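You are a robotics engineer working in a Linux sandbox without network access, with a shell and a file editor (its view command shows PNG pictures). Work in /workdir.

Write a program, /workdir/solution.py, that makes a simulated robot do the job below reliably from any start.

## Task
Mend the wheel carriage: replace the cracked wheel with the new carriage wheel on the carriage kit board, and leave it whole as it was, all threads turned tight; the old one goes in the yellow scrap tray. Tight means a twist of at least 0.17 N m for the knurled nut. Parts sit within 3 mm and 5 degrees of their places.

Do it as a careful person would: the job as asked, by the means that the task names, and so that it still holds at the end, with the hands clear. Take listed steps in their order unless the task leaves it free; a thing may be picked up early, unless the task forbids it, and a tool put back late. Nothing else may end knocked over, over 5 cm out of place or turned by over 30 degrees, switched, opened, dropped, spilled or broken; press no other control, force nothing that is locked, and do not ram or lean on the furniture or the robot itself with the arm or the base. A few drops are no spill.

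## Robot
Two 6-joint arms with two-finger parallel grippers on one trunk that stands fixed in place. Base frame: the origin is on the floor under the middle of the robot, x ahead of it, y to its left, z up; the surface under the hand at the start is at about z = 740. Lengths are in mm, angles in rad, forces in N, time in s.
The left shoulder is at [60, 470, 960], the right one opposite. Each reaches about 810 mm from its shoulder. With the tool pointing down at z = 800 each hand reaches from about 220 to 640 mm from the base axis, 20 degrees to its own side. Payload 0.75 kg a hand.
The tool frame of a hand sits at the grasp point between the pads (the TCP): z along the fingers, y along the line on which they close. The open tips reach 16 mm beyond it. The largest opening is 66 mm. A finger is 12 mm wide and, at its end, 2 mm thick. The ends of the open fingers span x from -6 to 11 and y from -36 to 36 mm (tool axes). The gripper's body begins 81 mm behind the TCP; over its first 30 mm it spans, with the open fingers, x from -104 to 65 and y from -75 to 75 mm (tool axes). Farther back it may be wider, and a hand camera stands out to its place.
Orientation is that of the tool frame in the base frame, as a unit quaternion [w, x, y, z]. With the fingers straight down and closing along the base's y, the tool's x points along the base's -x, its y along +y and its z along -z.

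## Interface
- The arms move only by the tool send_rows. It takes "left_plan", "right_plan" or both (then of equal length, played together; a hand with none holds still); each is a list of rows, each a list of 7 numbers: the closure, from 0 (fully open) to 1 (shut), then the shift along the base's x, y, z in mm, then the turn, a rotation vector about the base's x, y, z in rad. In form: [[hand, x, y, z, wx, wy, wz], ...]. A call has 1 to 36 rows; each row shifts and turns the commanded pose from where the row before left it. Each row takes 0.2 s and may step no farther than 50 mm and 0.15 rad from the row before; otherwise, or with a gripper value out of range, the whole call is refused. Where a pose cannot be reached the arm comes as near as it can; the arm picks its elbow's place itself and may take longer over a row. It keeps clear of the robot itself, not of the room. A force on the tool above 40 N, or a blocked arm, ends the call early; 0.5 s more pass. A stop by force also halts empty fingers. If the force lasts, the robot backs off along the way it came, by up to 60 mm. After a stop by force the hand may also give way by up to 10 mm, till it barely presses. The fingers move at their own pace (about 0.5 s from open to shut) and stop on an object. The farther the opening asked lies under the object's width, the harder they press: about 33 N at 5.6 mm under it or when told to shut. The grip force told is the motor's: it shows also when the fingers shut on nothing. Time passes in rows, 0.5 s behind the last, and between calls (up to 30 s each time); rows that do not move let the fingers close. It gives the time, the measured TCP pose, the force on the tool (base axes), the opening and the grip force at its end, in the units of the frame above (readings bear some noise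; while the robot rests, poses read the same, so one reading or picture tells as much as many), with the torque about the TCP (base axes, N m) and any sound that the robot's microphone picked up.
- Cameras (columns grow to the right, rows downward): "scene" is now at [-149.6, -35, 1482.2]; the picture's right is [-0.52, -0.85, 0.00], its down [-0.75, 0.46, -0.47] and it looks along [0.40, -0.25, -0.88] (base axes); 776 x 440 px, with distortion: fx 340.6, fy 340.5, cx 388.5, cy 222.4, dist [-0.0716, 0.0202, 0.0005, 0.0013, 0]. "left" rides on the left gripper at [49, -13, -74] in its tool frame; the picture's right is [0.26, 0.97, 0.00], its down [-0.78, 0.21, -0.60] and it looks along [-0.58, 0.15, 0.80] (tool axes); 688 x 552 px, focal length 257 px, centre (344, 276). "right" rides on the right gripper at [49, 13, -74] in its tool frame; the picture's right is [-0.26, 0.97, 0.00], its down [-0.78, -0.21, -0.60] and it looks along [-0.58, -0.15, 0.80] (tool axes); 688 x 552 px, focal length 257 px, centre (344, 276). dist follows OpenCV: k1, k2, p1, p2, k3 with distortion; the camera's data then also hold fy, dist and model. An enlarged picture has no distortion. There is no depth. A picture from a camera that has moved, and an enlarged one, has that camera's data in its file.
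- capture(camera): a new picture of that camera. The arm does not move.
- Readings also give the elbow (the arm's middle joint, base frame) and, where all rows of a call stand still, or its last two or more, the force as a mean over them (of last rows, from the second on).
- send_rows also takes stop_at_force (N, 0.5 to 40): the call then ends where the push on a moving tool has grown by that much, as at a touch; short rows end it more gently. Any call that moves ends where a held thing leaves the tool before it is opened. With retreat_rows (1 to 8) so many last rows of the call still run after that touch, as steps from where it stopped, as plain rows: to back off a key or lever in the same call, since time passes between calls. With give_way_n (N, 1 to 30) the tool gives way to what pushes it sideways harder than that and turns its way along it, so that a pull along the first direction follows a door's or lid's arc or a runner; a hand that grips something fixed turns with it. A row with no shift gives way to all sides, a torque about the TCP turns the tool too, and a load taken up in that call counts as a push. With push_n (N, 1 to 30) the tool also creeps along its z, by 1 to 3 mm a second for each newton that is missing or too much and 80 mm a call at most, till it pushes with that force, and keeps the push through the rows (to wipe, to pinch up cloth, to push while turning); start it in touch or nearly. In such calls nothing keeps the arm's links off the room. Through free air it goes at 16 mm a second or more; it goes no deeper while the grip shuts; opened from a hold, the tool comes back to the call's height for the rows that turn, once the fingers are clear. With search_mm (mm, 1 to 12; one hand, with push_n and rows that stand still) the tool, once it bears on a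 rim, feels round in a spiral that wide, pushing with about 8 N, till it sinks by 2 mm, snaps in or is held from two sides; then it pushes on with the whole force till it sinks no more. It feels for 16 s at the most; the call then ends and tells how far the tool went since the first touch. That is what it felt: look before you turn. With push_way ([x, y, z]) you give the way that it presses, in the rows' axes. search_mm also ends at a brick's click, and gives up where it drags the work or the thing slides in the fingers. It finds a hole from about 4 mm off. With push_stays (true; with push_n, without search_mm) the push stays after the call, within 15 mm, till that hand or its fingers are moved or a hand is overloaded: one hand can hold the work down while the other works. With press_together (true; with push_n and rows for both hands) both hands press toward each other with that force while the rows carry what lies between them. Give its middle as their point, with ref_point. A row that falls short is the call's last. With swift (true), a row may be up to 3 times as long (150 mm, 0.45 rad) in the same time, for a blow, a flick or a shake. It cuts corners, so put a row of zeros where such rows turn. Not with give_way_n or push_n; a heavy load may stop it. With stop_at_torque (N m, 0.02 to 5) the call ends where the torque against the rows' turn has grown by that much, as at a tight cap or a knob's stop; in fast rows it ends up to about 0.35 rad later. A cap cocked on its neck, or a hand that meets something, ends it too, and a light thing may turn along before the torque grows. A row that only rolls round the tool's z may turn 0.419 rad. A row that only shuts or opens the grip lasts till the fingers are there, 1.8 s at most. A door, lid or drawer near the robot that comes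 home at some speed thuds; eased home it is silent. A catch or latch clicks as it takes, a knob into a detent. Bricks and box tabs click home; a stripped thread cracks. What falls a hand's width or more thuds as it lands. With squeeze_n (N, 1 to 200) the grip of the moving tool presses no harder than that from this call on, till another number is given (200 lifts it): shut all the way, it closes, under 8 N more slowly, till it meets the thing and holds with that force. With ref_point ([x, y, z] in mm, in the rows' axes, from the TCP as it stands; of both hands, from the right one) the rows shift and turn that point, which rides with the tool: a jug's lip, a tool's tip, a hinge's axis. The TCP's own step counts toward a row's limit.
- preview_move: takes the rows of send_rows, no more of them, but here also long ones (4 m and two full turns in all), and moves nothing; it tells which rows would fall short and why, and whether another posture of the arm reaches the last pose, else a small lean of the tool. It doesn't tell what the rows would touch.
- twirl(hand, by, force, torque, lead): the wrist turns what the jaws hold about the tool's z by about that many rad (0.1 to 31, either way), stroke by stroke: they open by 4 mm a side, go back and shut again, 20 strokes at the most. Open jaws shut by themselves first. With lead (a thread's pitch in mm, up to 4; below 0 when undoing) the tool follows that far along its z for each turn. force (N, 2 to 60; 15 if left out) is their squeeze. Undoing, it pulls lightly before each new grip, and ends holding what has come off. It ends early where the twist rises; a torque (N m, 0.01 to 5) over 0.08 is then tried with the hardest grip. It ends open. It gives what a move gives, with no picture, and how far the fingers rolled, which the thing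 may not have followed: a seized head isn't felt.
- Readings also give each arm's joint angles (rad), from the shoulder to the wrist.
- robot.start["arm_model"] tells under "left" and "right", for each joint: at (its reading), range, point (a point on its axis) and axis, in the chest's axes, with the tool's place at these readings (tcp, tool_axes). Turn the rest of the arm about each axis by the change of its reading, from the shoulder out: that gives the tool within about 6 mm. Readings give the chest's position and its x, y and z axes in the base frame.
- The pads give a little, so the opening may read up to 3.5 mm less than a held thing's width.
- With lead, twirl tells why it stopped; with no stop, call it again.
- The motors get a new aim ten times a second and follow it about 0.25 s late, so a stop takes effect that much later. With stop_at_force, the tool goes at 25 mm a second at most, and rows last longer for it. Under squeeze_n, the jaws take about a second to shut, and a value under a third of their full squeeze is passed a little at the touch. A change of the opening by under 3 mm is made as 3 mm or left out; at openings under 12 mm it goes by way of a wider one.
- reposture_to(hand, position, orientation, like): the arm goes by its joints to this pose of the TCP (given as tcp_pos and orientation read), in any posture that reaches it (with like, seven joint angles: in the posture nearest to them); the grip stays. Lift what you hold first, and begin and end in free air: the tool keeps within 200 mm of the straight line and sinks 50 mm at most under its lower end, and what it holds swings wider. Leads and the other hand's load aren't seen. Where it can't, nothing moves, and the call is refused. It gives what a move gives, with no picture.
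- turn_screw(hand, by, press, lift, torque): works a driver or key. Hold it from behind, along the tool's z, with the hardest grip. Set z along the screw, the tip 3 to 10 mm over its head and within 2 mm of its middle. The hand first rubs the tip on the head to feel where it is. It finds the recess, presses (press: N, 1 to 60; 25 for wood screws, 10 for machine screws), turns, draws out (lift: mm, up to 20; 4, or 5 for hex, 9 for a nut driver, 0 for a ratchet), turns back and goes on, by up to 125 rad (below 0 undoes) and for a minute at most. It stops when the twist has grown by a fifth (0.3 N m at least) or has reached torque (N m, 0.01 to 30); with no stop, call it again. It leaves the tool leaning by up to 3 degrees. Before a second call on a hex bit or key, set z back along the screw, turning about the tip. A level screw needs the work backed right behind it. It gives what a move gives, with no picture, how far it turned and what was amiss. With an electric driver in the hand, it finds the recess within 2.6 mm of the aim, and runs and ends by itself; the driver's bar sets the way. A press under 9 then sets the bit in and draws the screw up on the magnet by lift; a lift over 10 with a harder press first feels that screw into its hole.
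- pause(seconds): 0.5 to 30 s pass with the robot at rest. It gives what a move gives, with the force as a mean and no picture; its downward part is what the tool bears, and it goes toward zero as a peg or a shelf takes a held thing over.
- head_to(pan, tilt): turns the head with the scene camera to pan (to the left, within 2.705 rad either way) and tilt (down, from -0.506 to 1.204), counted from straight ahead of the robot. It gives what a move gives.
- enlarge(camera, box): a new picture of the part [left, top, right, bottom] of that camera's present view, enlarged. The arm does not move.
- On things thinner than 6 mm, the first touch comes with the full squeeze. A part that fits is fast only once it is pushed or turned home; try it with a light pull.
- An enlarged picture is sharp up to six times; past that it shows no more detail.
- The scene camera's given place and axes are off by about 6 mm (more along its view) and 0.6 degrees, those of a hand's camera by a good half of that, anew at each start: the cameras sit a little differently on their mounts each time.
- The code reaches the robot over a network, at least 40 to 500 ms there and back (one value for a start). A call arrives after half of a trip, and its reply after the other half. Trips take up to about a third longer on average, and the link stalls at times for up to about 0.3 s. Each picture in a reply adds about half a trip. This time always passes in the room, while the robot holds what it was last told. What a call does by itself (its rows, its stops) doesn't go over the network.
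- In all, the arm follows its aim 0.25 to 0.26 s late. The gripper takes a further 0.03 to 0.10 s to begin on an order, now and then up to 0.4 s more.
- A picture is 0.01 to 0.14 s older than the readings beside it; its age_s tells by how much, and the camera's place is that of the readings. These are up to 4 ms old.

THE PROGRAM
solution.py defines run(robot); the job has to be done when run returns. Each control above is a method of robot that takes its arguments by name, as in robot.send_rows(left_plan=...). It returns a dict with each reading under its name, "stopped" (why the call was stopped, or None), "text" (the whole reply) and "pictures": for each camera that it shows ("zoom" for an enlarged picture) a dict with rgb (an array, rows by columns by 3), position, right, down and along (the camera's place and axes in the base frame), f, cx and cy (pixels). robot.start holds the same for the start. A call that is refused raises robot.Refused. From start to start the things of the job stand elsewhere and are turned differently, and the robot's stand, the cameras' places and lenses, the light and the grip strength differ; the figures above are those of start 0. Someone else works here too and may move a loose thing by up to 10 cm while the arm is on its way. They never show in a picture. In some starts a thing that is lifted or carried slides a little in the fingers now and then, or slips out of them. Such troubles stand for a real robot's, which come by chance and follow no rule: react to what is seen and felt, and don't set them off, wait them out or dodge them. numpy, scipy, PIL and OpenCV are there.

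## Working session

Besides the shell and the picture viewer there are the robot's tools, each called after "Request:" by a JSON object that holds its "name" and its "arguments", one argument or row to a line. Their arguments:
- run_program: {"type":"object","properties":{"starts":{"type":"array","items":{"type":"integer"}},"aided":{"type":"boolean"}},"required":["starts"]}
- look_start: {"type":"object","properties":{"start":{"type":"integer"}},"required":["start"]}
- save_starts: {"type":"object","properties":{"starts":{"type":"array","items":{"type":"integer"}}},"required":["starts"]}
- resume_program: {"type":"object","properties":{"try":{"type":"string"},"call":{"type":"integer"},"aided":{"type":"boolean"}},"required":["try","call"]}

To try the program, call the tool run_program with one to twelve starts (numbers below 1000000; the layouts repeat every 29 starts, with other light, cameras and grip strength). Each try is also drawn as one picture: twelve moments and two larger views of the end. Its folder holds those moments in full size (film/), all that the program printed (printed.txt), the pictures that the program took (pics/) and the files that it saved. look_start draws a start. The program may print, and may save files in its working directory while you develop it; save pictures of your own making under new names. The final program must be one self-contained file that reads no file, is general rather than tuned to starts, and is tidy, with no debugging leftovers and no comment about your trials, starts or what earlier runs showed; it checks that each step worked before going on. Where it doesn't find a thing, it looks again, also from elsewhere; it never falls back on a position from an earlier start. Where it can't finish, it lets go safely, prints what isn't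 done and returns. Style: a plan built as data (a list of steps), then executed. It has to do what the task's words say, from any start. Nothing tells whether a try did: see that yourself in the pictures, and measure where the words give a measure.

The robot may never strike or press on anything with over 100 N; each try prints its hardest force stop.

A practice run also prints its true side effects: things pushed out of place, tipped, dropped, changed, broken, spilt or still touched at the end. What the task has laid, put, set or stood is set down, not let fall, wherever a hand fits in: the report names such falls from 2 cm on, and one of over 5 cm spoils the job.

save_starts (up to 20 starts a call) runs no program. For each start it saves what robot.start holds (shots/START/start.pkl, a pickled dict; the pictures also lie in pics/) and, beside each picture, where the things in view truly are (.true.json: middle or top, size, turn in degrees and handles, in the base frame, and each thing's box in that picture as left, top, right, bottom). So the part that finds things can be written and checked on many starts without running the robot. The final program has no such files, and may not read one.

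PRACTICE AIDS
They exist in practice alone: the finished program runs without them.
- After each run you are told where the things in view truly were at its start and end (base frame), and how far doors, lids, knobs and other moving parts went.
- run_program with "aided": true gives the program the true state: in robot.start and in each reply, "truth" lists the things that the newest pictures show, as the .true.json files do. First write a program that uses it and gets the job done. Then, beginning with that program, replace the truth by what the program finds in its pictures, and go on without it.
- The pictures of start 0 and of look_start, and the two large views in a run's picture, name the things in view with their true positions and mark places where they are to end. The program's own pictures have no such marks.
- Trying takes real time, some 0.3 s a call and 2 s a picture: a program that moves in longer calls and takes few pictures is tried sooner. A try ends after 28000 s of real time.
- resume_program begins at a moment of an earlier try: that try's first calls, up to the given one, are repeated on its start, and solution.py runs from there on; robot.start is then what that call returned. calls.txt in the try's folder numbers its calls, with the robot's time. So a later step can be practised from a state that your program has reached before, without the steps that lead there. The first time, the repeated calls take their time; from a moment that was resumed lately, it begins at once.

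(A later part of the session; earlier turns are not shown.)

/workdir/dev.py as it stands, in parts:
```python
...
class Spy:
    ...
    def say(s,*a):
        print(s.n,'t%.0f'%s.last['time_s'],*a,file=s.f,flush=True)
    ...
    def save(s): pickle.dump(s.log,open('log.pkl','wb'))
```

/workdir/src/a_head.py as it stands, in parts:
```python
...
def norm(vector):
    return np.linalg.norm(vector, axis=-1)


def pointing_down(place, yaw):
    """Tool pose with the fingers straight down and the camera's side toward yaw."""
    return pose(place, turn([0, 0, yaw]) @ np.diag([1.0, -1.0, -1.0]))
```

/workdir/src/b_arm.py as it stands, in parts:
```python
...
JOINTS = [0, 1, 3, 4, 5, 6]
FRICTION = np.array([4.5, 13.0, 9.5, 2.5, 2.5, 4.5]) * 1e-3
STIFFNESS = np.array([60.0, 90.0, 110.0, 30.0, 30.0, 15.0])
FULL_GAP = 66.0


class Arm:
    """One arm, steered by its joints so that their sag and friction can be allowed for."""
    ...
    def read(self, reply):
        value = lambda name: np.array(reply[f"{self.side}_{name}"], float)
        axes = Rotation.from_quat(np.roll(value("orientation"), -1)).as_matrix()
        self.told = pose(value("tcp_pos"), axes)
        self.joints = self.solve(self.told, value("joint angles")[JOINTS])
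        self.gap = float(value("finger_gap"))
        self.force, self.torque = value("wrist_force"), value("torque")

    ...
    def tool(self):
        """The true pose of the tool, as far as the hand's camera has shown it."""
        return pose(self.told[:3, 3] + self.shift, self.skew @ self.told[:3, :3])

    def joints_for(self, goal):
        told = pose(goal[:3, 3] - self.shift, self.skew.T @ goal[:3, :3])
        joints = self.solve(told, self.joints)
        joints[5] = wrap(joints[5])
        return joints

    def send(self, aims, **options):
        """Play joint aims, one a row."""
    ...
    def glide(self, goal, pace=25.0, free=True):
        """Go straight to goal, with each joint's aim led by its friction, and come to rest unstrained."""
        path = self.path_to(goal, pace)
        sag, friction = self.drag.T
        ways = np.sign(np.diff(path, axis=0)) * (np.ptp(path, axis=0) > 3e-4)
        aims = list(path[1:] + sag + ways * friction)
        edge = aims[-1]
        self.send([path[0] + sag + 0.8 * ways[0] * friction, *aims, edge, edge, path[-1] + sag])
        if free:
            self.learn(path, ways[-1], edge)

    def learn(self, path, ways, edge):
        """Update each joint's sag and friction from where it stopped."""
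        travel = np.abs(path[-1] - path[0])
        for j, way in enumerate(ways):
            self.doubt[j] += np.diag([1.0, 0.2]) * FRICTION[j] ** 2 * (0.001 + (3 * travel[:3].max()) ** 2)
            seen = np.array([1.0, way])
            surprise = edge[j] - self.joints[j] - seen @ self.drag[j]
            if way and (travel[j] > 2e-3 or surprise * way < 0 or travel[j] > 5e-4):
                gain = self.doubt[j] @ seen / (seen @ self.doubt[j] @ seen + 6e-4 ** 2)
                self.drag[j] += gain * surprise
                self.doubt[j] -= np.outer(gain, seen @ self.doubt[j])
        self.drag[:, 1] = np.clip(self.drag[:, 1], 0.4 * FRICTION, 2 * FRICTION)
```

```bash
cd /workdir && cat runs/010_start26/dev.txt | sed 's/  */ /g' | cut -d' ' -f3- | sed 's/ T \[.*//'
```

```text
rad0.0 aim [0. 0. 0. 0. 0. 0.] q [-2. 10. 15. 2. 5. 1.] Fr,t,z [-8.29 -0.99 0.1 ]
rad0.4 aim [ 0. 1.5 -2.7 -0. 1.2 0. ] q [-2. 12. 10. 2. 5. 1.] Fr,t,z [-8.96 0.54 -0.2 ]
rad0.8 aim [ 0. 3. -5.4 -0. 2.4 0. ] q [-2. 12. 10. 2. 5. 1.] Fr,t,z [-8.09 -0.16 0.1 ]
rad1.2 aim [ 0. 4.5 -8.1 -0. 3.6 0. ] q [-2. 12. 8. 2. 7. 1.] Fr,t,z [-8.6 -0.33 -0.6 ]
rad1.6 aim [ 0. 6. -10.8 -0. 4.8 0. ] q [-2. 16. 6. 2. 7. 1.] Fr,t,z [-8.86 -0.03 0.1 ]
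rad2.0 aim [ 0. 7.5 -13.5 -0. 6. 0. ] q [-2. 19. -3. 2. 10. 1.] Fr,t,z [-8.72 -0.04 -0.2 ]
rad2.4 aim [ 0. 9. -16.2 -0. 7.2 0. ] q [-2. 19. -3. 2. 10. 1.] Fr,t,z [-8.65 0.02 -0.1 ]
rad2.8 aim [ 0. 10.5 -18.9 -0. 8.4 0. ] q [ -2. 24. -10. 2. 14. 1.] Fr,t,z [-9.11 -0.51 -1. ]
rad3.2 aim [ 0. 12. -21.6 -0. 9.6 0. ] q [ -2. 26. -11. 2. 14. 1.] Fr,t,z [-8.6 -0.33 -0.7 ]
rad3.6 aim [ 0. 13.5 -24.4 -0. 10.8 0. ] q [ -2. 26. -11. 2. 14. 1.] Fr,t,z [-8.3 -0.07 -0.3 ]
rad4.0 aim [ 0. 15.1 -27.1 -0. 12. 0. ] q [ -2. 28. -17. 2. 15. 1.] Fr,t,z [-9.34 0.21 -1. ]
rad4.4 aim [ 0. 16.6 -29.8 -0. 13.3 0. ] q [ -2. 28. -17. 2. 17. 1.] Fr,t,z [-9.78 -0.04 -0.3 ]
rad4.8 aim [ 0. 18.1 -32.6 -0. 14.5 0. ] q [ -2. 30. -20. 2. 19. 1.] Fr,t,z [-9.12 -0.65 -0.6 ]
rad5.2 aim [ 0. 19.6 -35.4 -0. 15.7 0. ] q [ -2. 31. -20. 2. 19. 1.] Fr,t,z [-8.68 0.52 -0.2 ]
rad5.6 aim [ 0. 21.2 -38.1 -0. 17. 0. ] q [ -2. 35. -25. 2. 20. 1.] Fr,t,z [-9.85 -1.03 -0.8 ]
rad6.0 aim [ 0. 22.7 -40.9 -0. 18.2 0. ] q [ -2. 35. -27. -0. 20. 1.] Fr,t,z [-9.78 -0.04 0.3 ]
rad6.0 aim [ 0. 22.7 -40.9 -0. 18.2 0. ] q [ -2. 37. -29. -0. 20. 1.] Fr,t,z [-8.1 -0.3 -0.3]
rad5.6 aim [ 0. 21.2 -38.1 -0. 17. 0. ] q [ -2. 37. -29. -0. 20. 1.] Fr,t,z [-8.63 -0.76 0.2 ]
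rad5.2 aim [ 0. 19.6 -35.4 -0. 15.7 0. ] q [ -2. 37. -29. -0. 20. 1.] Fr,t,z [-7.51 0.09 -0.7 ]
rad4.8 aim [ 0. 18.1 -32.6 -0. 14.5 0. ] q [ -2. 37. -31. -0. 20. 1.] Fr,t,z [-3.33 0.01 1.1 ]
rad4.4 aim [ 0. 16.6 -29.8 -0. 13.3 0. ] q [ -2. 37. -31. -0. 20. -1.] Fr,t,z [-3.2 -1.2 0.2]
rad4.0 aim [ 0. 15.1 -27.1 -0. 12. 0. ] q [ -2. 37. -31. -0. 20. -1.] Fr,t,z [-0.76 0.26 0.9 ]
rad3.6 aim [ 0. 13.5 -24.4 -0. 10.8 0. ] q [ -2. 37. -31. -0. 20. -1.] Fr,t,z [-0.36 -0.05 -0.2 ]
rad3.2 aim [ 0. 12. -21.6 -0. 9.6 0. ] q [ -2. 37. -31. -0. 20. -1.] Fr,t,z [-0.07 0.08 -0.3 ]
rad2.8 aim [ 0. 10.5 -18.9 -0. 8.4 0. ] q [ -2. 37. -31. -0. 20. -1.] Fr,t,z [ 3.19 -0.01 1.3 ]
rad2.4 aim [ 0. 9. -16.2 -0. 7.2 0. ] q [ -2. 37. -24. -0. 15. -1.] Fr,t,z [7.21 0.71 0.7 ]
rad2.0 aim [ 0. 7.5 -13.5 -0. 6. 0. ] q [ -2. 37. -22. -0. 15. -1.] Fr,t,z [7.27 0.64 1.3 ]
rad1.6 aim [ 0. 6. -10.8 -0. 4.8 0. ] q [ -2. 37. -18. -0. 12. -1.] Fr,t,z [ 7.35 -0.36 1. ]
rad1.2 aim [ 0. 4.5 -8.1 -0. 3.6 0. ] q [-2. 37. -6. -0. 7. -1.] Fr,t,z [10.04 -0.4 -0.5 ]
rad0.8 aim [ 0. 3. -5.4 -0. 2.4 0. ] q [-2. 37. -6. -0. 7. -1.] Fr,t,z [ 8.56 -0.23 -0.7 ]
rad0.4 aim [ 0. 1.5 -2.7 -0. 1.2 0. ] q [-2. 37. -6. -0. 5. -1.] Fr,t,z [ 8.61 -0.59 -0.5 ]
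rad0.0 aim [0. 0. 0. 0. 0. 0.] q [-2. 35. -1. -0. 3. -1.] Fr,t,z [10.31 -0.56 -0.4 ]
pitch0 aim [0. 0. 0. 0. 0. 0.] q [-2. 35. 1. -0. 3. -1.] Fr,t,z [ 8.46 0.34 -0.7 ]
pitch1 aim [0. 0. 0. 0. 1.5 0. ] q [-2. 35. 1. -0. 3. -1.] Fr,t,z [ 9.26 -0.42 -1.4 ]
pitch2 aim [0. 0. 0. 0. 3. 0.] q [-2. 35. 1. -0. 3. -1.] Fr,t,z [ 9.17 0.44 -0.7 ]
pitch3 aim [0. 0. 0. 0. 4.5 0. ] q [-2. 33. 6. -0. -2. -1.] Fr,t,z [ 9.52 -0.72 -1.3 ]
pitch4 aim [0. 0. 0. 0. 6. 0.] q [-2. 33. 6. -0. -2. -1.] Fr,t,z [ 8.25 0.43 -1.5 ]
pitch5 aim [0. 0. 0. 0. 7.5 0. ] q [-2. 33. 6. -0. -2. -1.] Fr,t,z [ 8.52 0.27 -1.6 ]
pitch6 aim [0. 0. 0. 0. 9. 0.] q [-2. 33. 8. 3. 7. -1.] Fr,t,z [ 1.89 -0.34 -1.6 ]
pitch7 aim [ 0. 0. 0. 0. 10.5 0. ] q [-2. 31. 6. 2. 8. -1.] Fr,t,z [ 1.57 -0.89 -3.2 ]
pitch8 aim [ 0. 0. 0. 0. 12. 0.] q [-2. 31. 6. 2. 8. -1.] Fr,t,z [ 7.89 0.38 -1. ]
pitch9 aim [ 0. 0. 0. 0. 13.5 0. ] q [-2. 31. 8. 2. 7. -1.] Fr,t,z [ 7.83 0.46 -0.9 ]
pitch10 aim [ 0. 0. 0. 0. 15. 0.] q [-2. 31. 11. 2. 5. -1.] Fr,t,z [11.36 -0.7 -0.9 ]
pitch11 aim [ 0. 0. 0. 0. 16.5 0. ] q [-2. 31. 11. 3. 17. -1.] Fr,t,z [ 1.35 1.04 -2. ]
pitch12 aim [ 0. 0. 0. 0. 18. 0.] q [-2. 30. 11. 3. 17. -1.] Fr,t,z [ 3.87 0.59 -0.4 ]
pitch13 aim [ 0. 0. 0. 0. 19.5 0. ] q [-2. 30. 11. 3. 17. -1.] Fr,t,z [ 4.51 -0.31 -3.2 ]
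pitch14 aim [ 0. 0. 0. 0. 21. 0.] q [-1. 30. 11. 2. 20. -1.] Fr,t,z [ 2.74 -1.46 -1.9 ]
pitch13 aim [ 0. 0. 0. 0. 19.5 0. ] q [-1. 30. 11. 2. 20. -1.] Fr,t,z [ 3.26 -1. -1.7 ]
pitch12 aim [ 0. 0. 0. 0. 18. 0.] q [-1. 30. 11. 2. 20. -1.] Fr,t,z [-2.3 -0.41 -2.7 ]
pitch11 aim [ 0. 0. 0. 0. 16.5 0. ] q [-1. 28. 10. 2. 24. -1.] Fr,t,z [-4.84 -0.24 -2.1 ]
pitch10 aim [ 0. 0. 0. 0. 15. 0.] q [-1. 28. 8. 2. 24. -1.] Fr,t,z [-0.84 -0.86 -1.8 ]
pitch9 aim [ 0. 0. 0. 0. 13.5 0. ] q [-1. 28. 8. -2. 12. -1.] Fr,t,z [ 4.68 1.03 -1. ]
pitch8 aim [ 0. 0. 0. 0. 12. 0.] q [-1. 28. 8. -2. 12. -1.] Fr,t,z [ 2.59 -0.53 -2.6 ]
pitch7 aim [ 0. 0. 0. 0. 10.5 0. ] q [-1. 28. 8. -2. 12. -1.] Fr,t,z [ 2.3 -0.51 -0.8 ]
pitch6 aim [0. 0. 0. 0. 9. 0.] q [-1. 28. 8. -2. 12. -1.] Fr,t,z [ 2.76 -0.12 -1.1 ]
pitch5 aim [0. 0. 0. 0. 7.5 0. ] q [-1. 28. 6. -0. 12. -1.] Fr,t,z [ 1.81 -0.55 -1.2 ]
pitch4 aim [0. 0. 0. 0. 6. 0.] q [-1. 28. 6. -0. 7. -1.] Fr,t,z [ 3.62 0.11 -0.3 ]
pitch3 aim [0. 0. 0. 0. 4.5 0. ] q [-1. 28. 6. -0. 7. -1.] Fr,t,z [ 3.58 0.46 -0.7 ]
pitch2 aim [0. 0. 0. 0. 3. 0.] q [-1. 26. 6. -0. 8. -1.] Fr,t,z [-2.27 0.01 -2.1 ]
pitch1 aim [0. 0. 0. 0. 1.5 0. ] q [-1. 26. 6. -0. 8. -1.] Fr,t,z [-0.83 -0.72 -1.2 ]
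pitch0 aim [0. 0. 0. 0. 0. 0.] q [-1. 26. 6. -0. 8. -1.] Fr,t,z [-2.7 -0.1 -1.3]
pitch10 aim [ 0. 0. 0. 0. 15. 0.] q [-1. 26. 6. -0. 15. -1.] Fr,t,z [ 3.67 -0.25 -1.7 ]
pitch0 aim [0. 0. 0. 0. 0. 0.] q [-1. 26. 6. -0. 5. -1.] Fr,t,z [ 3.03 -0.28 -0.7 ]
pitch10 aim [ 0. 0. 0. 0. 15. 0.] q [-1. 26. 6. -2. 8. -1.] Fr,t,z [ 5.98 -0.62 -0.6 ]
pitch0 aim [0. 0. 0. 0. 0. 0.] q [-1. 26. 6. -2. 1. -1.] Fr,t,z [ 0.05 -0.36 -0.2 ]
pitch-10 aim [ 0. 0. 0. 0. -15. 0.] q [-1. 26. 6. -0. -9. -1.] Fr,t,z [ 3.08 -0.64 -0.4 ]
pitch0 aim [0. 0. 0. 0. 0. 0.] q [-1. 26. 6. -0. -6. -1.] Fr,t,z [ 3.64 0.39 -0.5 ]
pitch20 aim [ 0. 0. 0. 0. 30. 0.] q [-1. 26. 8. -0. 24. -1.] Fr,t,z [ 3.27 0.2 -0.3 ]
pitch0 aim [0. 0. 0. 0. 0. 0.] q [-1. 24. 8. -0. 5. -1.] Fr,t,z [-1.49 0.95 -0.3 ]
pitch-20 aim [ 0. 0. 0. 0. -30. 0.] q [ -1. 24. 6. -2. -25. -1.] Fr,t,z [ 1.08 0.28 -1.7 ]
pitch0 aim [0. 0. 0. 0. 0. 0.] q [-1. 24. 6. 3. -4. -1.] Fr,t,z [ 3.26 0.06 -0.5 ]
pitch20 aim [ 0. 0. 0. 0. 30. 0.] q [-1. 24. 6. 2. 29. -1.] Fr,t,z [ 2.54 -0.17 -0.9 ]
pitch10 aim [ 0. 0. 0. 0. 15. 0.] q [-1. 24. 8. -0. 12. -1.] Fr,t,z [ 5.55 0.33 -1.1 ]
pitch0 aim [0. 0. 0. 0. 0. 0.] q [-1. 24. 8. -0. -2. -1.] Fr,t,z [ 6.85 -0.4 -0.4 ]
fore0 aim [0. 0. 0. 0. 0. 0.] q [-1. 24. 8. 2. -2. -1.] Fr,t,z [ 5.13 0.36 -0.7 ]
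fore1 aim [0. 0. 0. 1.5 0. 0. ] q [-1. 24. 8. 2. -4. -1.] Fr,t,z [ 4.56 -0.67 -0.1 ]
fore2 aim [0. 0. 0. 3. 0. 0.] q [-1. 24. 8. 2. -4. -1.] Fr,t,z [ 2.14 0.14 -0.7 ]
fore3 aim [0. 0. 0. 4.5 0. 0. ] q [-1. 24. 10. 2. -4. -1.] Fr,t,z [ 2.32 -0.23 -0.6 ]
fore4 aim [0. 0. 0. 6. 0. 0.] q [-1. 23. 10. 2. -4. -1.] Fr,t,z [ 7.76 0.53 -0.5 ]
fore5 aim [0. 0. 0. 7.5 0. 0. ] q [-1. 23. 10. 2. -4. -1.] Fr,t,z [ 3.59 0.61 -1. ]
fore6 aim [0. 0. 0. 9. 0. 0.] q [-1. 23. 10. 2. -2. -1.] Fr,t,z [-0.76 -0.8 -1.4 ]
fore7 aim [ 0. 0. 0. 10.5 0. 0. ] q [-1. 23. 10. 3. 0. -1.] Fr,t,z [-3.45 0.31 -0.7 ]
fore8 aim [ 0. 0. 0. 12. 0. 0.] q [-1. 23. 8. 3. -2. -1.] Fr,t,z [ 0.57 -0.96 1.2 ]
fore9 aim [ 0. 0. 0. 13.5 0. 0. ] q [-1. 23. 10. 10. 5. -1.] Fr,t,z [-7.22 0.07 -1.1 ]
fore10 aim [ 0. 0. 0. 15. 0. 0.] q [-1. 23. 8. 12. 5. -1.] Fr,t,z [-5.14 0.56 -1.4 ]
fore11 aim [ 0. 0. 0. 16.5 0. 0. ] q [-1. 23. 8. 12. 5. -1.] Fr,t,z [-4.73 0.25 -0.4 ]
fore12 aim [ 0. 0. 0. 18. 0. 0.] q [-1. 23. 6. 12. 5. -1.] Fr,t,z [-2.36 -0.33 -1.3 ]
fore11 aim [ 0. 0. 0. 16.5 0. 0. ] q [-1. 23. 6. 12. 5. -1.] Fr,t,z [-2.78 -0.16 -0.8 ]
fore10 aim [ 0. 0. 0. 15. 0. 0.] q [-1. 23. 6. 12. 8. -1.] Fr,t,z [-7.23 -0.07 -1.3 ]
fore9 aim [ 0. 0. 0. 13.5 0. 0. ] q [-1. 23. 4. 12. 8. -1.] Fr,t,z [-5.94 0.26 -1.7 ]
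fore8 aim [ 0. 0. 0. 12. 0. 0.] q [-1. 23. 4. 10. 1. -1.] Fr,t,z [ 1.38 -0.52 -0.1 ]
fore7 aim [ 0. 0. 0. 10.5 0. 0. ] q [-1. 23. 4. 9. 0. -1.] Fr,t,z [6.07 0.65 0.2 ]
fore6 aim [0. 0. 0. 9. 0. 0.] q [-1. 23. 4. 9. 0. -1.] Fr,t,z [ 6.53 -0.94 -0.8 ]
fore5 aim [0. 0. 0. 7.5 0. 0. ] q [-1. 23. 6. 9. 0. -1.] Fr,t,z [ 4.14 0.43 -1.4 ]
fore4 aim [0. 0. 0. 6. 0. 0.] q [-1. 23. 6. 9. 0. -1.] Fr,t,z [ 0.99 -0.07 0.1 ]
fore3 aim [0. 0. 0. 4.5 0. 0. ] q [-1. 23. 6. 9. 0. -1.] Fr,t,z [ 4.18 -0.07 0.5 ]
fore2 aim [0. 0. 0. 3. 0. 0.] q [-1. 23. 6. 2. -2. -1.] Fr,t,z [4. 0.44 0.3 ]
fore1 aim [0. 0. 0. 1.5 0. 0. ] q [-1. 23. 6. 2. -2. -1.] Fr,t,z [ 1.05 -0.14 -0.6 ]
fore0 aim [0. 0. 0. 0. 0. 0.] q [-1. 23. 6. 2. -2. -1.] Fr,t,z [ 1.34 -1.08 -0.8 ]
sh0 aim [0. 0. 0. 0. 0. 0.] q [-1. 23. 6. 2. -2. -1.] Fr,t,z [2.35 0.19 0.7 ]
sh1 aim [0. 4. 0. 0. 0. 0.] q [-1. 23. 6. 2. -2. -1.] Fr,t,z [ 1.6 -0.46 0.4 ]
sh2 aim [0. 8. 0. 0. 0. 0.] q [-1. 23. 8. 2. -6. -1.] Fr,t,z [ 3.82 -0.12 0.9 ]
sh3 aim [ 0. 12. 0. 0. 0. 0.] q [-1. 23. 8. 2. 3. -1.] Fr,t,z [-3.71 0.75 1. ]
sh4 aim [ 0. 16. 0. 0. 0. 0.] q [-1. 28. 8. 2. 1. -1.] Fr,t,z [-7.19 -0.43 0.5 ]
sh5 aim [ 0. 20. 0. 0. 0. 0.] q [-1. 35. 6. 2. 7. -1.] Fr,t,z [-6.94 0.05 0.3 ]
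sh6 aim [ 0. 24. 0. 0. 0. 0.] q [-1. 35. 6. -0. -2. -1.] Fr,t,z [-0.83 1.4 0.8 ]
sh7 aim [ 0. 28. 0. 0. 0. 0.] q [-1. 38. 6. 2. 5. -1.] Fr,t,z [-5.55 0.73 0.6 ]
sh8 aim [ 0. 32. 0. 0. 0. 0.] q [-1. 40. 6. 2. -2. -1.] Fr,t,z [-2.96 0.2 1.8 ]
sh9 aim [ 0. 36. 0. 0. 0. 0.] q [-1. 47. 6. 2. 1. -1.] Fr,t,z [-6.12 0.63 0.2 ]
sh10 aim [ 0. 40. 0. 0. 0. 0.] q [-1. 49. 4. 2. 0. -1.] Fr,t,z [-3.62 -0.11 2. ]
sh11 aim [ 0. 44. 0. 0. 0. 0.] q [-1. 52. 4. 2. 0. -1.] Fr,t,z [-1.54 0.25 1.6 ]
sh12 aim [ 0. 48. 0. 0. 0. 0.] q [-1. 58. 6. 2. -2. -1.] Fr,t,z [-1.55 0.11 1.3 ]
sh13 aim [ 0. 52. 0. 0. 0. 0.] q [-1. 61. 6. 2. -2. -1.] Fr,t,z [-1.24 0.51 1.8 ]
sh14 aim [ 0. 56. 0. 0. 0. 0.] q [-1. 63. 10. 2. -7. -1.] Fr,t,z [ 2.11 -1.21 1.9 ]
sh13 aim [ 0. 52. 0. 0. 0. 0.] q [-1. 63. 10. 2. -6. -1.] Fr,t,z [ 0.54 -1.38 0.5 ]
sh12 aim [ 0. 48. 0. 0. 0. 0.] q [-1. 63. 10. 2. 1. -1.] Fr,t,z [-4.89 -1.08 0.3 ]
sh11 aim [ 0. 44. 0. 0. 0. 0.] q [-1. 63. 10. -0. 3. -1.] Fr,t,z [-6.19 -0.36 -0.5 ]
sh10 aim [ 0. 40. 0. 0. 0. 0.] q [-1. 63. 10. -2. 1. -1.] Fr,t,z [-0.33 0.38 0.1 ]
sh9 aim [ 0. 36. 0. 0. 0. 0.] q [-1. 63. 10. -0. -2. -1.] Fr,t,z [ 3.52 -0.38 -1.4 ]
sh8 aim [ 0. 32. 0. 0. 0. 0.] q [-1. 63. 10. -0. 0. -1.] Fr,t,z [ 1.49 -0.03 -1.9 ]
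sh7 aim [ 0. 28. 0. 0. 0. 0.] q [-1. 63. 10. 2. 3. -1.] Fr,t,z [ 0.91 -0.13 -2.6 ]
sh6 aim [ 0. 24. 0. 0. 0. 0.] q [-1. 63. 4. 2. 10. -1.] Fr,t,z [-1.39 0.38 -3.2 ]
sh5 aim [ 0. 20. 0. 0. 0. 0.] q [-1. 58. 3. 2. 5. -1.] Fr,t,z [ 7.46 0.27 -2.6 ]
sh4 aim [ 0. 16. 0. 0. 0. 0.] q [-1. 51. 3. -0. 0. -1.] Fr,t,z [10.2 -0.13 -1.2 ]
sh3 aim [ 0. 12. 0. 0. 0. 0.] q [-1. 51. 4. -2. 0. -1.] Fr,t,z [ 7.2 -0.49 -1.6 ]
sh2 aim [0. 8. 0. 0. 0. 0.] q [-1. 45. 4. -0. 0. -1.] Fr,t,z [ 5.85 0.59 -2.6 ]
sh1 aim [0. 4. 0. 0. 0. 0.] q [-1. 44. 4. 2. 5. -1.] Fr,t,z [ 4.59 0.82 -3.1 ]
sh0 aim [0. 0. 0. 0. 0. 0.] q [-1. 38. 4. -2. 7. -1.] Fr,t,z [ 5.23 -0.22 -2.8 ]
```

```bash
cd /workdir
python3 - <<'EOF'
s=open('src/b_arm.py').read()
old=s[s.index("        aims = list(path[1:] + sag"):s.index("        if free:")]
new='''        aims = list(path[1:] + sag + ways * friction)
        edge, rest = aims[-1], path[-1] + sag
        aims = np.array([path[0] + sag + 0.7 * ways[0] * friction, *aims, edge, edge, (edge + rest) / 2, rest, rest])
        aims[:, 5] += WIGGLE * (-1) ** np.arange(len(aims))[::-1] - WIGGLE + FRICTION[5]
        self.send(aims)
'''
s=s.replace(old,new).replace("FULL_GAP = 66.0","FULL_GAP = 66.0\nWIGGLE = 0.014")
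s=s.replace("for j, way in enumerate(ways):","for j, way in enumerate(ways[:5]):")
open('src/b_arm.py','w').write(s)
EOF
cat > e5.py <<'EOF'
def run(robot):
    robot=Spy(robot)
    a=Arm(robot,'right'); b=Arm(robot,'left')
    def show(tag,goal):
        robot.say(tag,'err',a.tool[:3,3]-goal[:3,3],'dq',np.round((np.array(robot.last['right_joint angles'])[JOINTS]-a.joints_for(goal))*1e3),'sag',np.round(a.drag[:5,0]*1e3,1),'fr',np.round(a.drag[:5,1]*1e3,1),'F',a.force)
    def rep(a,G):
        r=robot.reposture_to(hand=a.side,position=list(G[:3,3]),orientation=[float(x) for x in np.roll(Rotation.from_matrix(G[:3,:3]).as_quat(),1)],like=list(robot.last[a.side+'_joint angles']))
        a.read(r); a.aim=a.joints_for(G)
    try:
        rep(b,pointing_down([250,380,1000],np.pi))
        G=pointing_down([380,-100,900],np.pi+.8)
        rep(a,G)
        for p in ([380,-100,880],[380,-100,880],[380,-100,860],[380,-100,870],[382,-100,870],[382,-101,870],[382,-101,850],[382,-101,845],[430,-60,850],[430,-60,850],[430,-60,835],[430,-60,845],[429,-60.5,845],[429,-60.5,840],[429,-60.5,835],[330,-200,860],[330,-200,860],[330,-200,840],[330,-200,850],[330,-200,845],[330,-200,840],[440,-40,860],[440,-40,860],[440,-40,840],[440,-40,835],[440,-40,830],[440,-40,835],[440,-40,850]):
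            G=pointing_down(p,np.pi+.8); a.glide(G,pace=25 if norm(p-a.tool[:3,3])>30 else 5); show(str(p),G)
        a.read(robot.pause(seconds=10)); show('pause',G)
    finally: robot.save()
EOF
cat src/a_head.py src/b_arm.py dev.py e5.py > solution.py; python3 -c "import solution"
```

```text
(no output)
```

Request:
{"name": "run_program", "arguments": {
  "starts": [26],
  "aided": true
}}

```text
start 26: the program ran to its end; ended at 92 s after 31 calls; force stops 0; side effects: none; picture: runs/011_start26/film.png
truly, at the start (base frame, mm): carriage plate middle [376.0, -31.0, 776.0], turned -90.0 degrees; carriage wheel middle [359.0, -176.0, 766.0], turned -86.0 degrees; carriage cover middle [376.0, -31.0, 789.0], turned -90.0 degrees; knurled nut middle [376.0, 17.0, 792.0], turned -90.0 degrees; knurled nut middle [376.0, -79.0, 792.0], turned -90.0 degrees; cracked wheel middle [357.0, -31.0, 772.0], turned -90.0 degrees; yellow scrap tray top [477.0, -155.0, 756.0], turned -87.0 degrees; scrap tray middle [477.0, -155.0, 765.0], turned -87.0 degrees; carriage kit board middle [390.0, -34.0, 752.0], turned -86.0 degrees
truly, at the end (base frame, mm): carriage plate middle [376.0, -31.0, 776.0], turned -90.0 degrees; carriage wheel middle [394.0, -11.0, 772.0], turned -90.0 degrees; carriage wheel middle [394.0, -51.0, 772.0], turned -90.0 degrees; carriage wheel middle [359.0, -176.0, 766.0], turned -86.0 degrees; carriage cover middle [376.0, -31.0, 789.0], turned -90.0 degrees; knurled nut middle [376.0, 17.0, 792.0], turned -90.0 degrees; knurled nut middle [376.0, -79.0, 792.0], turned -90.0 degrees; cracked wheel middle [357.0, -31.0, 772.0], turned -90.0 degrees; yellow scrap tray top [477.0, -155.0, 756.0], turned -87.0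 degrees; carriage kit board middle [390.0, -34.0, 752.0], turned -86.0 degrees; scrap tray middle [477.0, -155.0, 765.0], turned -87.0 degrees; leaflet middle [724.0, -86.0, 873.0], turned -96.0 degrees
```

```bash
cd /workdir && cat runs/011_start26/dev.txt | sed 's/  */ /g'
```

```text
3 t7 [380, -100, 880] err [ -2.7 -5.6 -12.8] dq [-3. 20. 10. -0. 6. -5.] sag [ 3.4 -20.6 -8.2 -0.5 -6.8] fr [ 4.6 12.2 9.2 2.5 2.8] F [-3.9 -4.4 -0.9]
4 t9 [380, -100, 880] err [-0.5 1.1 -0.7] dq [ 4. -0. 3. -3. -8. 2.] sag [ 1.2 -20.4 -9.9 1.8 -3.2] fr [ 4.5 12. 10.7 2.4 2.6] F [ 0.8 -0.2 -0.1]
5 t12 [380, -100, 860] err [-0.6 0.9 -0.4] dq [ 1. 0. 1. 2. -3. 4.] sag [ 0.4 -20.3 -10.9 1.4 -1.6] fr [ 5.2 12. 10.2 2.1 2.4] F [ 1.1 0.3 -1.5]
6 t15 [380, -100, 870] err [0.1 1.2 0.7] dq [ 1. -0. -4. -0. 0. -5.] sag [ -0.1 -21.5 -7.8 1.4 -3.5] fr [ 5.5 12.8 8.2 2.1 1. ] F [0.6 0. 0. ]
7 t17 [382, -100, 870] err [-0.3 2.7 0.1] dq [ 4. 2. -5. -0. -3. 4.] sag [ -0.9 -22.6 -6.1 1.4 -2.8] fr [ 6. 12.1 7.4 2.1 1. ] F [ 3.3 4.2 -0.3]
8 t19 [382, -101, 870] err [-1.2 -0.4 -0.2] dq [-0. -3. 6. 2. -2. -3.] sag [ -1. -20.7 -9.3 1. -1.7] fr [ 6. 11.2 5.4 2.3 1.9] F [ 0.6 -0.2 -0.5]
9 t22 [382, -101, 850] err [1.2 0.4 0.6] dq [-0. 0. -1. -3. -2. 2.] sag [ -1.2 -20.6 -8.3 2.2 -1.1] fr [ 6.1 11.2 5.7 1.8 1.6] F [ 1.1 1.2 -0.4]
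10 t25 [382, -101, 845] err [-0.5 -0.7 0.6] dq [-1. -2. -1. 3. 6. -3.] sag [ -0.7 -19.6 -8.8 1. -1.8] fr [ 6. 11.5 5.6 1. 1.9] F [-3.2 -3.4 0. ]
11 t28 [430, -60, 850] err [-0.6 -0.2 -1.3] dq [-1. 2. 1. 2. -0. 1.] sag [ -0.7 -21.4 -9.1 -0.4 -2.7] fr [ 6. 11.1 5.6 1.3 1.7] F [2.3 3.4 0.3]
12 t31 [430, -60, 850] err [1.4 1.5 0.8] dq [-1. 1. -5. -0. -2. -1.] sag [ -0.7 -22.8 -5.3 -0.1 -2.1] fr [ 6. 12.5 4.9 1.2 1.2] F [3.4 2.6 0.1]
13 t34 [430, -60, 835] err [ 0.1 0. -0.9] dq [-1. 1. 3. -0. -4. -3.] sag [ -0.7 -22.7 -7.1 0.4 -0.6] fr [ 6. 12.5 3.8 1.6 1. ] F [ 0. 0.1 -0.2]
14 t36 [430, -60, 845] err [-1.5 -1.8 -4.1] dq [-1. 4. 6. 2. 2. -5.] sag [ -0.7 -24.8 -10.2 0.2 -0.6] fr [ 6. 13.7 6. 1.5 1. ] F [-3.6 -3.2 -1.6]
15 t38 [429, -60.5, 845] err [1. 0.4 0. ] dq [-1. 0. -1. -0. -3. -6.] sag [ -0.2 -24.9 -10. 0.2 0.3] fr [ 6.4 13.8 6.2 1.5 1. ] F [ 0.3 1.2 -0.6]
16 t41 [429, -60.5, 840] err [-0.9 0. 1.2] dq [ 3. -5. 1. -0. 2. 1.] sag [ -0.5 -23.7 -10.2 0.2 -0.4] fr [ 6.2 14.5 6.1 1.5 1.5] F [-5.4 -5.1 0.3]
17 t43 [429, -60.5, 835] err [ 0.5 -0.3 -1. ] dq [-1. 5. -8. -2. 7. -5.] sag [ -0.4 -26.7 -6.8 0.6 -1.5] fr [ 6.1 13.4 7.2 1.2 2.2] F [-0.5 -1. -1.3]
18 t48 [330, -200, 860] err [ 2. -0.1 4.4] dq [ -3. -13. -1. -2. 1. -1.] sag [ 2.5 -17.1 -6.9 1.3 -0.6] fr [ 5.5 11.5 7.2 1.4 2. ] F [-0.3 -0.2 -0.3]
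19 t51 [330, -200, 860] err [-1.1 -0.9 -0.8] dq [-0. 1. -1. -0. 6. -0.] sag [ 2.2 -18.3 -6.9 1.7 -4.1] fr [ 5.1 10.2 7.2 1.5 1. ] F [-0.2 -1. -2. ]
20 t54 [330, -200, 840] err [-1. -0.5 0.1] dq [ -0. -3. 5. 3. -1. -10.] sag [ 2.8 -16.4 -9.8 -0.4 -3.8] fr [ 4.8 10.8 6.6 1. 1. ] F [ 0. -0.4 -0.4]
21 t56 [330, -200, 850] err [0.5 0.5 0.7] dq [-0. -1. 0. -0. -2. -3.] sag [ 2.9 -15.4 -9.8 -0.6 -2.9] fr [ 4.9 10.1 6.6 1.3 1.7] F [ 0.2 -1.1 0.3]
22 t58 [330, -200, 845] err [-0.5 -0.5 -0.9] dq [-0. 1. 3. -0. -1. -0.] sag [ 2.9 -15.8 -10.8 -0.6 -2.6] fr [4.9 9.8 5.9 1.3 1.4] F [-0.7 -1. -1.2]
23 t61 [330, -200, 840] err [ 0.4 0.4 -0.2] dq [-0. 1. -1. -0. -1. -5.] sag [ 2.9 -16.7 -9.9 -0.6 -2.7] fr [4.9 9.5 6.3 1.3 1.5] F [ 1.6 1.6 -0.8]
24 t66 [440, -40, 860] err [-0.1 -0.3 -2.7] dq [-1. 1. 5. 2. -6. -8.] sag [ 3.3 -18.7 -13.8 -0.6 1.6] fr [4.9 9.1 7.1 1.3 2.3] F [-3.4 -4.6 -0.3]
25 t69 [440, -40, 860] err [-0.5 1. -1.8] dq [ 1. 1. 4. 2. -6. -8.] sag [ 2.8 -20. -14.1 -2.2 3.4] fr [ 4.8 10.5 7.2 1.6 2.7] F [3.5 3.2 0.7]
26 t72 [440, -40, 840] err [-0.1 0.4 -5.3] dq [ 1. 9. -1. -3. -5. -4.] sag [ 2. -27.3 -12.8 -0.9 5.6] fr [5.6 8.3 8.4 1.3 1. ] F [ 3.3 4.1 -0.7]
27 t74 [440, -40, 835] err [-2. -1.8 -2.1] dq [ 1. -3. 10. -3. -0. -1.] sag [ 1.6 -25.3 -18.4 0.6 6.4] fr [6. 6.9 5. 2.7 1. ] F [-2.5 -2.2 -1.2]
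28 t76 [440, -40, 830] err [0.5 0.9 6.8] dq [ -1. -8. -9. 3. 10. -11.] sag [ 1.8 -21.4 -15.2 -0.4 4.7] fr [5.8 9. 3.8 1.8 2.5] F [-7.2 -8. 0.4]
29 t78 [440, -40, 835] err [ 1.2 0.8 -0.1] dq [-1. 0. -4. -0. -3. -2.] sag [ 2.2 -22.2 -15.2 -0.8 5.6] fr [6.2 8.7 3.8 2.2 3.3] F [5.8 8.2 0.5]
30 t81 [440, -40, 850] err [-1.5 -1.1 -3.2] dq [ 1. 4. 1. -0. 6. -6.] sag [ 2.2 -26.2 -14. -1.1 3.9] fr [ 6.2 10.3 3.8 2.4 2.1] F [-5. -5. -1.8]
31 t92 pause err [-0.9 -0.1 -0.9] dq [ 1. 4. -4. 2. 6. -6.] sag [ 2.2 -26.2 -14. -1.1 3.9] fr [ 6.2 10.3 3.8 2.4 2.1] F [-1.3 -1.5 -0.8]
```

```bash
cd /workdir && cat > e6.py <<'EOF'
def run(robot):
    robot=Spy(robot)
    a=Arm(robot,'right'); b=Arm(robot,'left')
    def rep(a,G):
        r=robot.reposture_to(hand=a.side,position=list(G[:3,3]),orientation=[float(x) for x in np.roll(Rotation.from_matrix(G[:3,:3]).as_quat(),1)],like=list(robot.last[a.side+'_joint angles']))
        a.read(r); a.aim=a.joints_for(G)
    try:
        rep(b,pointing_down([250,380,1000],np.pi))
        G=pointing_down([430,-50,890],np.pi+.8)
        rep(a,G); q0=a.aim.copy(); u=np.r_[G[:2,3]-a.shoulder[:2],0]; u/=norm(u); t=np.cross([0,0,1],u)
        cur=[q0.copy()]
        def go(tag,q,n=1,hold=2):
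            A=np.array([cur[0]+(q-cur[0])*min(k,n)/n for k in range(1,n+hold+1)]); cur[0]=q
            A[:,5]+=0.02*((-1)**np.arange(len(A))[::-1]-1)
            a.send(A); m=np.array(robot.last['right_joint angles'])[JOINTS]
            robot.say(tag,'aim',np.round((q-q0)*1e3,1)[:5],'lag',np.round((q-m)*1e3)[:5],'Fr,t,z',np.array([u,t,[0,0,1]])@a.force)
        for k in [*np.arange(0,10),*np.arange(9,-1,-1)]: go('wrist',q0+np.r_[0,0,0,1,1,0]*k*2e-3)
        for k in [*np.arange(0,20),*np.arange(19,-1,-1)]: go('big',q0+np.r_[.4,1,-.7,0,0,0]*k*3e-3)
        for n in(2,5,10,20):
            for k in(60,0,60,80,20,0): go('run%d'%n,q0+np.r_[.4,1,-.7,0,0,0]*k*1e-3,n if k in(0,60) else n//2)
    finally: robot.save()
EOF
cat src/a_head.py src/b_arm.py dev.py e6.py > solution.py; python3 -c "import solution"
```

```text
(no output)
```

Request:
{"name": "run_program", "arguments": {
  "starts": [26],
  "aided": true
}}

```text
start 26: the program ran to its end; ended at 162 s after 86 calls; force stops 0; side effects: none; picture: runs/012_start26/film.png
truly, at the start (base frame, mm): carriage plate middle [376.0, -31.0, 776.0], turned -90.0 degrees; carriage wheel middle [359.0, -176.0, 766.0], turned -86.0 degrees; carriage cover middle [376.0, -31.0, 789.0], turned -90.0 degrees; knurled nut middle [376.0, 17.0, 792.0], turned -90.0 degrees; knurled nut middle [376.0, -79.0, 792.0], turned -90.0 degrees; cracked wheel middle [357.0, -31.0, 772.0], turned -90.0 degrees; yellow scrap tray top [477.0, -155.0, 756.0], turned -87.0 degrees; scrap tray middle [477.0, -155.0, 765.0], turned -87.0 degrees; carriage kit board middle [390.0, -34.0, 752.0], turned -86.0 degrees
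truly, at the end (base frame, mm): carriage plate middle [376.0, -31.0, 776.0], turned -90.0 degrees; carriage wheel middle [394.0, -11.0, 772.0], turned -90.0 degrees; carriage wheel middle [394.0, -51.0, 772.0], turned -90.0 degrees; carriage wheel middle [359.0, -176.0, 766.0], turned -86.0 degrees; carriage cover middle [376.0, -31.0, 789.0], turned -90.0 degrees; knurled nut middle [376.0, 17.0, 792.0], turned -90.0 degrees; knurled nut middle [376.0, -79.0, 792.0], turned -90.0 degrees; cracked wheel middle [357.0, -31.0, 772.0], turned -90.0 degrees; yellow scrap tray top [477.0, -155.0, 756.0], turned -87.0 degrees; carriage kit board middle [390.0, -34.0, 752.0], turned -86.0 degrees; scrap tray middle [477.0, -155.0, 765.0], turned -87.0 degrees; leaflet middle [724.0, -86.0, 873.0], turned -96.0 degrees
```

```bash
cd /workdir && cat runs/012_start26/dev.txt | sed 's/  */ /g' | cut -d' ' -f3-
```

```text
wrist aim [0. 0. 0. 0. 0.] lag [ 4. -15. -8. -2. -8.] Fr,t,z [-12.12 -1.22 -0.9 ]
wrist aim [0. 0. 0. 2. 2.] lag [ 4. -17. -12. 0. 8.] Fr,t,z [ 7.17 -0.88 1.5 ]
wrist aim [0. 0. 0. 4. 4.] lag [ 4. -17. -10. -1. -4.] Fr,t,z [-4.16 0.33 0. ]
wrist aim [0. 0. 0. 6. 6.] lag [ 3. -17. -10. -1. 3.] Fr,t,z [ 3.34 -0.92 1.4 ]
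wrist aim [0. 0. 0. 8. 8.] lag [ 3. -17. -10. 1. 5.] Fr,t,z [ 3.02 -0.4 0.7 ]
wrist aim [ 0. 0. 0. 10. 10.] lag [ 3. -17. -10. 0. 4.] Fr,t,z [ 3.79 -0.52 0.8 ]
wrist aim [ 0. 0. 0. 12. 12.] lag [ 3. -17. -10. 2. -3.] Fr,t,z [-2.65 -0.47 1. ]
wrist aim [ 0. 0. 0. 14. 14.] lag [ 3. -17. -13. 2. -3.] Fr,t,z [-11.24 -0.71 -0.8 ]
wrist aim [ 0. 0. 0. 16. 16.] lag [ 3. -17. -12. 2. 6.] Fr,t,z [ 1.51 -0.8 1. ]
wrist aim [ 0. 0. 0. 18. 18.] lag [ 3. -17. -6. 2. -2.] Fr,t,z [-4.24 0.13 0.8 ]
wrist aim [ 0. 0. 0. 18. 18.] lag [ 3. -17. -8. 2. 3.] Fr,t,z [ 4.04 -0.04 0.3 ]
wrist aim [ 0. 0. 0. 16. 16.] lag [ 3. -17. -10. 4. -1.] Fr,t,z [-4.48 -0.21 -0.3 ]
wrist aim [ 0. 0. 0. 14. 14.] lag [ 3. -17. -8. 2. 3.] Fr,t,z [4.19 0.23 1. ]
wrist aim [ 0. 0. 0. 12. 12.] lag [ 3. -17. -10. 2. 1.] Fr,t,z [ 2.77 -1.02 0.6 ]
wrist aim [ 0. 0. 0. 10. 10.] lag [ 3. -17. -10. 0. -0.] Fr,t,z [0.74 0.52 0.6 ]
wrist aim [0. 0. 0. 8. 8.] lag [ 1. -17. -10. 3. -0.] Fr,t,z [-3.54 0.08 -0.8 ]
wrist aim [0. 0. 0. 6. 6.] lag [ 1. -18. -10. 1. 3.] Fr,t,z [-2.22 0.71 0. ]
wrist aim [0. 0. 0. 4. 4.] lag [ 1. -18. -10. 1. 1.] Fr,t,z [-2.04 -0.86 -0.7 ]
wrist aim [0. 0. 0. 2. 2.] lag [ 1. -18. -10. -1. -6.] Fr,t,z [-7.93 0.07 -0.2 ]
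wrist aim [0. 0. 0. 0. 0.] lag [ 1. -18. -13. -2. 10.] Fr,t,z [ 6.15 -0.18 0.1 ]
big aim [0. 0. 0. 0. 0.] lag [ 1. -18. -15. 0. -1.] Fr,t,z [-7.04 -0.34 -1.1 ]
big aim [ 1.2 3. -2.1 0. 0. ] lag [ 2. -17. -7. -2. -8.] Fr,t,z [-12.58 -0.69 -0.8 ]
big aim [ 2.4 6. -4.2 0. 0. ] lag [ 3. -16. -5. -3. -3.] Fr,t,z [0.78 0.02 0.1 ]
big aim [ 3.6 9. -6.3 0. 0. ] lag [ 4. -13. -7. -2. 3.] Fr,t,z [1. 0.08 0.4 ]
big aim [ 4.8 12. -8.4 0. 0. ] lag [ 5. -13. -20. 0. 11.] Fr,t,z [ 7.28 -0.25 1.6 ]
big aim [ 6. 15. -10.5 0. 0. ] lag [ 7. -10. -23. 0. 11.] Fr,t,z [-2.66 -0.61 -0.9 ]
big aim [ 7.2 18. -12.6 0. 0. ] lag [ 6. -7. -25. 2. 8.] Fr,t,z [-8.46 -0.39 -0.6 ]
big aim [ 8.4 21. -14.7 0. 0. ] lag [ 5. -6. -24. 2. 4.] Fr,t,z [-12.66 -0.76 -1. ]
big aim [ 9.6 24. -16.8 0. 0. ] lag [ 5. -10. -17. 3. -3.] Fr,t,z [-10.6 -0.68 -0.3 ]
big aim [ 10.8 27. -18.9 0. 0. ] lag [ 4. -9. -18. 2. 4.] Fr,t,z [-6.79 -0.92 0.2 ]
big aim [ 12. 30. -21. 0. 0.] lag [ 6. -11. -21. 0. 1.] Fr,t,z [-12.28 -0.29 -1.5 ]
big aim [ 13.2 33. -23.1 0. 0. ] lag [ 7. -8. -21. 0. 3.] Fr,t,z [-10.19 -0.85 -0.2 ]
big aim [ 14.4 36. -25.2 0. 0. ] lag [ 6. -14. -14. 0. 1.] Fr,t,z [-4.02 -0.88 0.8 ]
big aim [ 15.6 39. -27.3 0. 0. ] lag [ 5. -18. -7. 2. -3.] Fr,t,z [-12.4 0. -0.8]
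big aim [ 16.8 42. -29.4 0. 0. ] lag [ 5. -15. -9. 3. 3.] Fr,t,z [-0.62 -0.81 0.7 ]
big aim [ 18. 45. -31.5 0. 0. ] lag [ 7. -12. -13. -2. 4.] Fr,t,z [-1.39 -0.69 0.8 ]
big aim [ 19.2 48. -33.6 0. 0. ] lag [ 8. -12. -15. -2. 4.] Fr,t,z [-4.11 -1.09 0.2 ]
big aim [ 20.4 51. -35.7 0. 0. ] lag [ 7. -13. -12. 0. 1.] Fr,t,z [-12.51 -0.63 -0.2 ]
big aim [ 21.6 54. -37.8 0. 0. ] lag [ 6. -12. -14. 2. 4.] Fr,t,z [-3.89 -1.03 -0.6 ]
big aim [ 22.8 57. -39.9 0. 0. ] lag [ 7. -12. -14. 0. 1.] Fr,t,z [-8.14 -1.05 -0.7 ]
big aim [ 22.8 57. -39.9 0. 0. ] lag [ 5. -14. -14. 2. 1.] Fr,t,z [-8.38 -1.38 -0.8 ]
big aim [ 21.6 54. -37.8 0. 0. ] lag [ 4. -17. -21. 2. 8.] Fr,t,z [ 0.42 -0.03 -0.9 ]
big aim [ 20.4 51. -35.7 0. 0. ] lag [ 2. -20. -21. 0. 10.] Fr,t,z [ 9.46 -0.6 0.5 ]
big aim [ 19.2 48. -33.6 0. 0. ] lag [ 1. -21. -19. 0. 4.] Fr,t,z [ 0. 0. -1.3]
big aim [ 18. 45. -31.5 0. 0. ] lag [ -0. -24. -17. 3. 6.] Fr,t,z [ 5.44 -0.27 -0.5 ]
big aim [ 16.8 42. -29.4 0. 0. ] lag [ -2. -27. -11. 2. 3.] Fr,t,z [ 3.84 0.18 -0.2 ]
big aim [ 15.6 39. -27.3 0. 0. ] lag [ -3. -30. -11. 2. 1.] Fr,t,z [ 6.52 0.01 -0.3 ]
big aim [ 14.4 36. -25.2 0. 0. ] lag [ -3. -33. -18. 3. 4.] Fr,t,z [ 4.31 0.86 -2.5 ]
big aim [ 13.2 33. -23.1 0. 0. ] lag [ -4. -34. -16. 2. 1.] Fr,t,z [-1.33 0.3 -2.3 ]
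big aim [ 12. 30. -21. 0. 0.] lag [ -5. -37. -3. 0. -8.] Fr,t,z [-4.04 0.04 -2.5 ]
big aim [ 10.8 27. -18.9 0. 0. ] lag [ -5. -40. 2. 0. -3.] Fr,t,z [10.82 0.88 -0.6 ]
big aim [ 9.6 24. -16.8 0. 0. ] lag [ -2. -40. -3. 0. -3.] Fr,t,z [ 5.49 0.57 -1.4 ]
big aim [ 8.4 21. -14.7 0. 0. ] lag [ -3. -36. -8. 2. 3.] Fr,t,z [ 7.94 0.07 -2.1 ]
big aim [ 7.2 18. -12.6 0. 0. ] lag [ -4. -39. -6. 0. -3.] Fr,t,z [ 1.66 -0.67 -2.3 ]
big aim [ 6. 15. -10.5 0. 0. ] lag [ -5. -37. -8. 2. 1.] Fr,t,z [ 2.91 0.03 -1.5 ]
big aim [ 4.8 12. -8.4 0. 0. ] lag [ -7. -40. -2. 2. -4.] Fr,t,z [ 8.26 0.61 -1.2 ]
big aim [ 3.6 9. -6.3 0. 0. ] lag [ -7. -41. 0. 0. -4.] Fr,t,z [ 6.93 -0.15 -1.5 ]
big aim [ 2.4 6. -4.2 0. 0. ] lag [ -6. -42. 0. 2. 1.] Fr,t,z [14.07 0.67 0. ]
big aim [ 1.2 3. -2.1 0. 0. ] lag [ -5. -43. 0. 2. 3.] Fr,t,z [14.11 0.17 -0.7 ]
big aim [0. 0. 0. 0. 0.] lag [ -4. -41. -1. 2. -6.] Fr,t,z [ 3.25 1. -1.6 ]
run2 aim [ 24. 60. -42. 0. 0.] lag [ 7. -11. -21. 0. 6.] Fr,t,z [-5.48 -1.5 -0.6 ]
run2 aim [0. 0. 0. 0. 0.] lag [ -4. -36. -6. -2. 3.] Fr,t,z [14.11 0.17 0.1 ]
run2 aim [ 24. 60. -42. 0. 0.] lag [ 6. -6. -28. 2. 6.] Fr,t,z [-11.7 -0.18 0.4 ]
run2 aim [ 32. 80. -56. 0. 0.] lag [ 7. -12. -15. -2. 3.] Fr,t,z [-2.94 -1.66 1. ]
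run2 aim [ 8. 20. -14. 0. 0.] lag [ -2. -44. 7. 0. -10.] Fr,t,z [ 6.75 0.35 -0.7 ]
run2 aim [0. 0. 0. 0. 0.] lag [ -4. -41. -1. 0. 1.] Fr,t,z [14.23 -0.12 -0.7 ]
run5 aim [ 24. 60. -42. 0. 0.] lag [ 6. -13. -14. 0. -3.] Fr,t,z [-11.5 -0.41 -0.6 ]
run5 aim [0. 0. 0. 0. 0.] lag [ -4. -38. -6. 0. 3.] Fr,t,z [13.98 0.32 -0.5 ]
run5 aim [ 24. 60. -42. 0. 0.] lag [ 7. -7. -24. 0. 4.] Fr,t,z [-3.11 -1.01 1.1 ]
run5 aim [ 32. 80. -56. 0. 0.] lag [ 5. -10. -19. 0. 6.] Fr,t,z [2.49 0.2 0.4 ]
run5 aim [ 8. 20. -14. 0. 0.] lag [ -5. -39. -3. 2. -1.] Fr,t,z [ 9.62 -0.32 -1. ]
run5 aim [0. 0. 0. 0. 0.] lag [ -6. -39. -6. -3. 3.] Fr,t,z [11.23 0.57 -1.2 ]
run10 aim [ 24. 60. -42. 0. 0.] lag [ 4. -13. -12. 2. -4.] Fr,t,z [-12.92 -0.32 -1.1 ]
run10 aim [0. 0. 0. 0. 0.] lag [ -4. -39. -3. -2. -4.] Fr,t,z [ 5. -0.53 -1.9 ]
run10 aim [ 24. 60. -42. 0. 0.] lag [ 4. -9. -19. 0. 1.] Fr,t,z [-11.41 -1.12 0. ]
run10 aim [ 32. 80. -56. 0. 0.] lag [ 5. -8. -19. -2. 1.] Fr,t,z [-11.93 -0.38 -1.1 ]
run10 aim [ 8. 20. -14. 0. 0.] lag [ -5. -42. 4. 0. -6.] Fr,t,z [ 5.74 -0.01 -1.5 ]
run10 aim [0. 0. 0. 0. 0.] lag [ -4. -38. -5. -2. -4.] Fr,t,z [ 1.66 0.53 -1.7 ]
run20 aim [ 24. 60. -42. 0. 0.] lag [ 7. -7. -24. -2. 4.] Fr,t,z [-11.34 -0.13 -1.1 ]
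run20 aim [0. 0. 0. 0. 0.] lag [ -6. -36. -8. -2. -3.] Fr,t,z [ 6.65 0.93 -1.3 ]
run20 aim [ 24. 60. -42. 0. 0.] lag [ 6. -9. -17. -2. 10.] Fr,t,z [ 3.68 -0.09 0.9 ]
run20 aim [ 32. 80. -56. 0. 0.] lag [ 5. -5. -22. 0. 8.] Fr,t,z [-4.22 -0.65 0.7 ]
run20 aim [ 8. 20. -14. 0. 0.] lag [ -5. -33. -19. -3. 10.] Fr,t,z [14.31 -0.05 0.1 ]
run20 aim [0. 0. 0. 0. 0.] lag [ -6. -32. -13. -2. 6.] Fr,t,z [ 6.26 0.46 -1.3 ]
```

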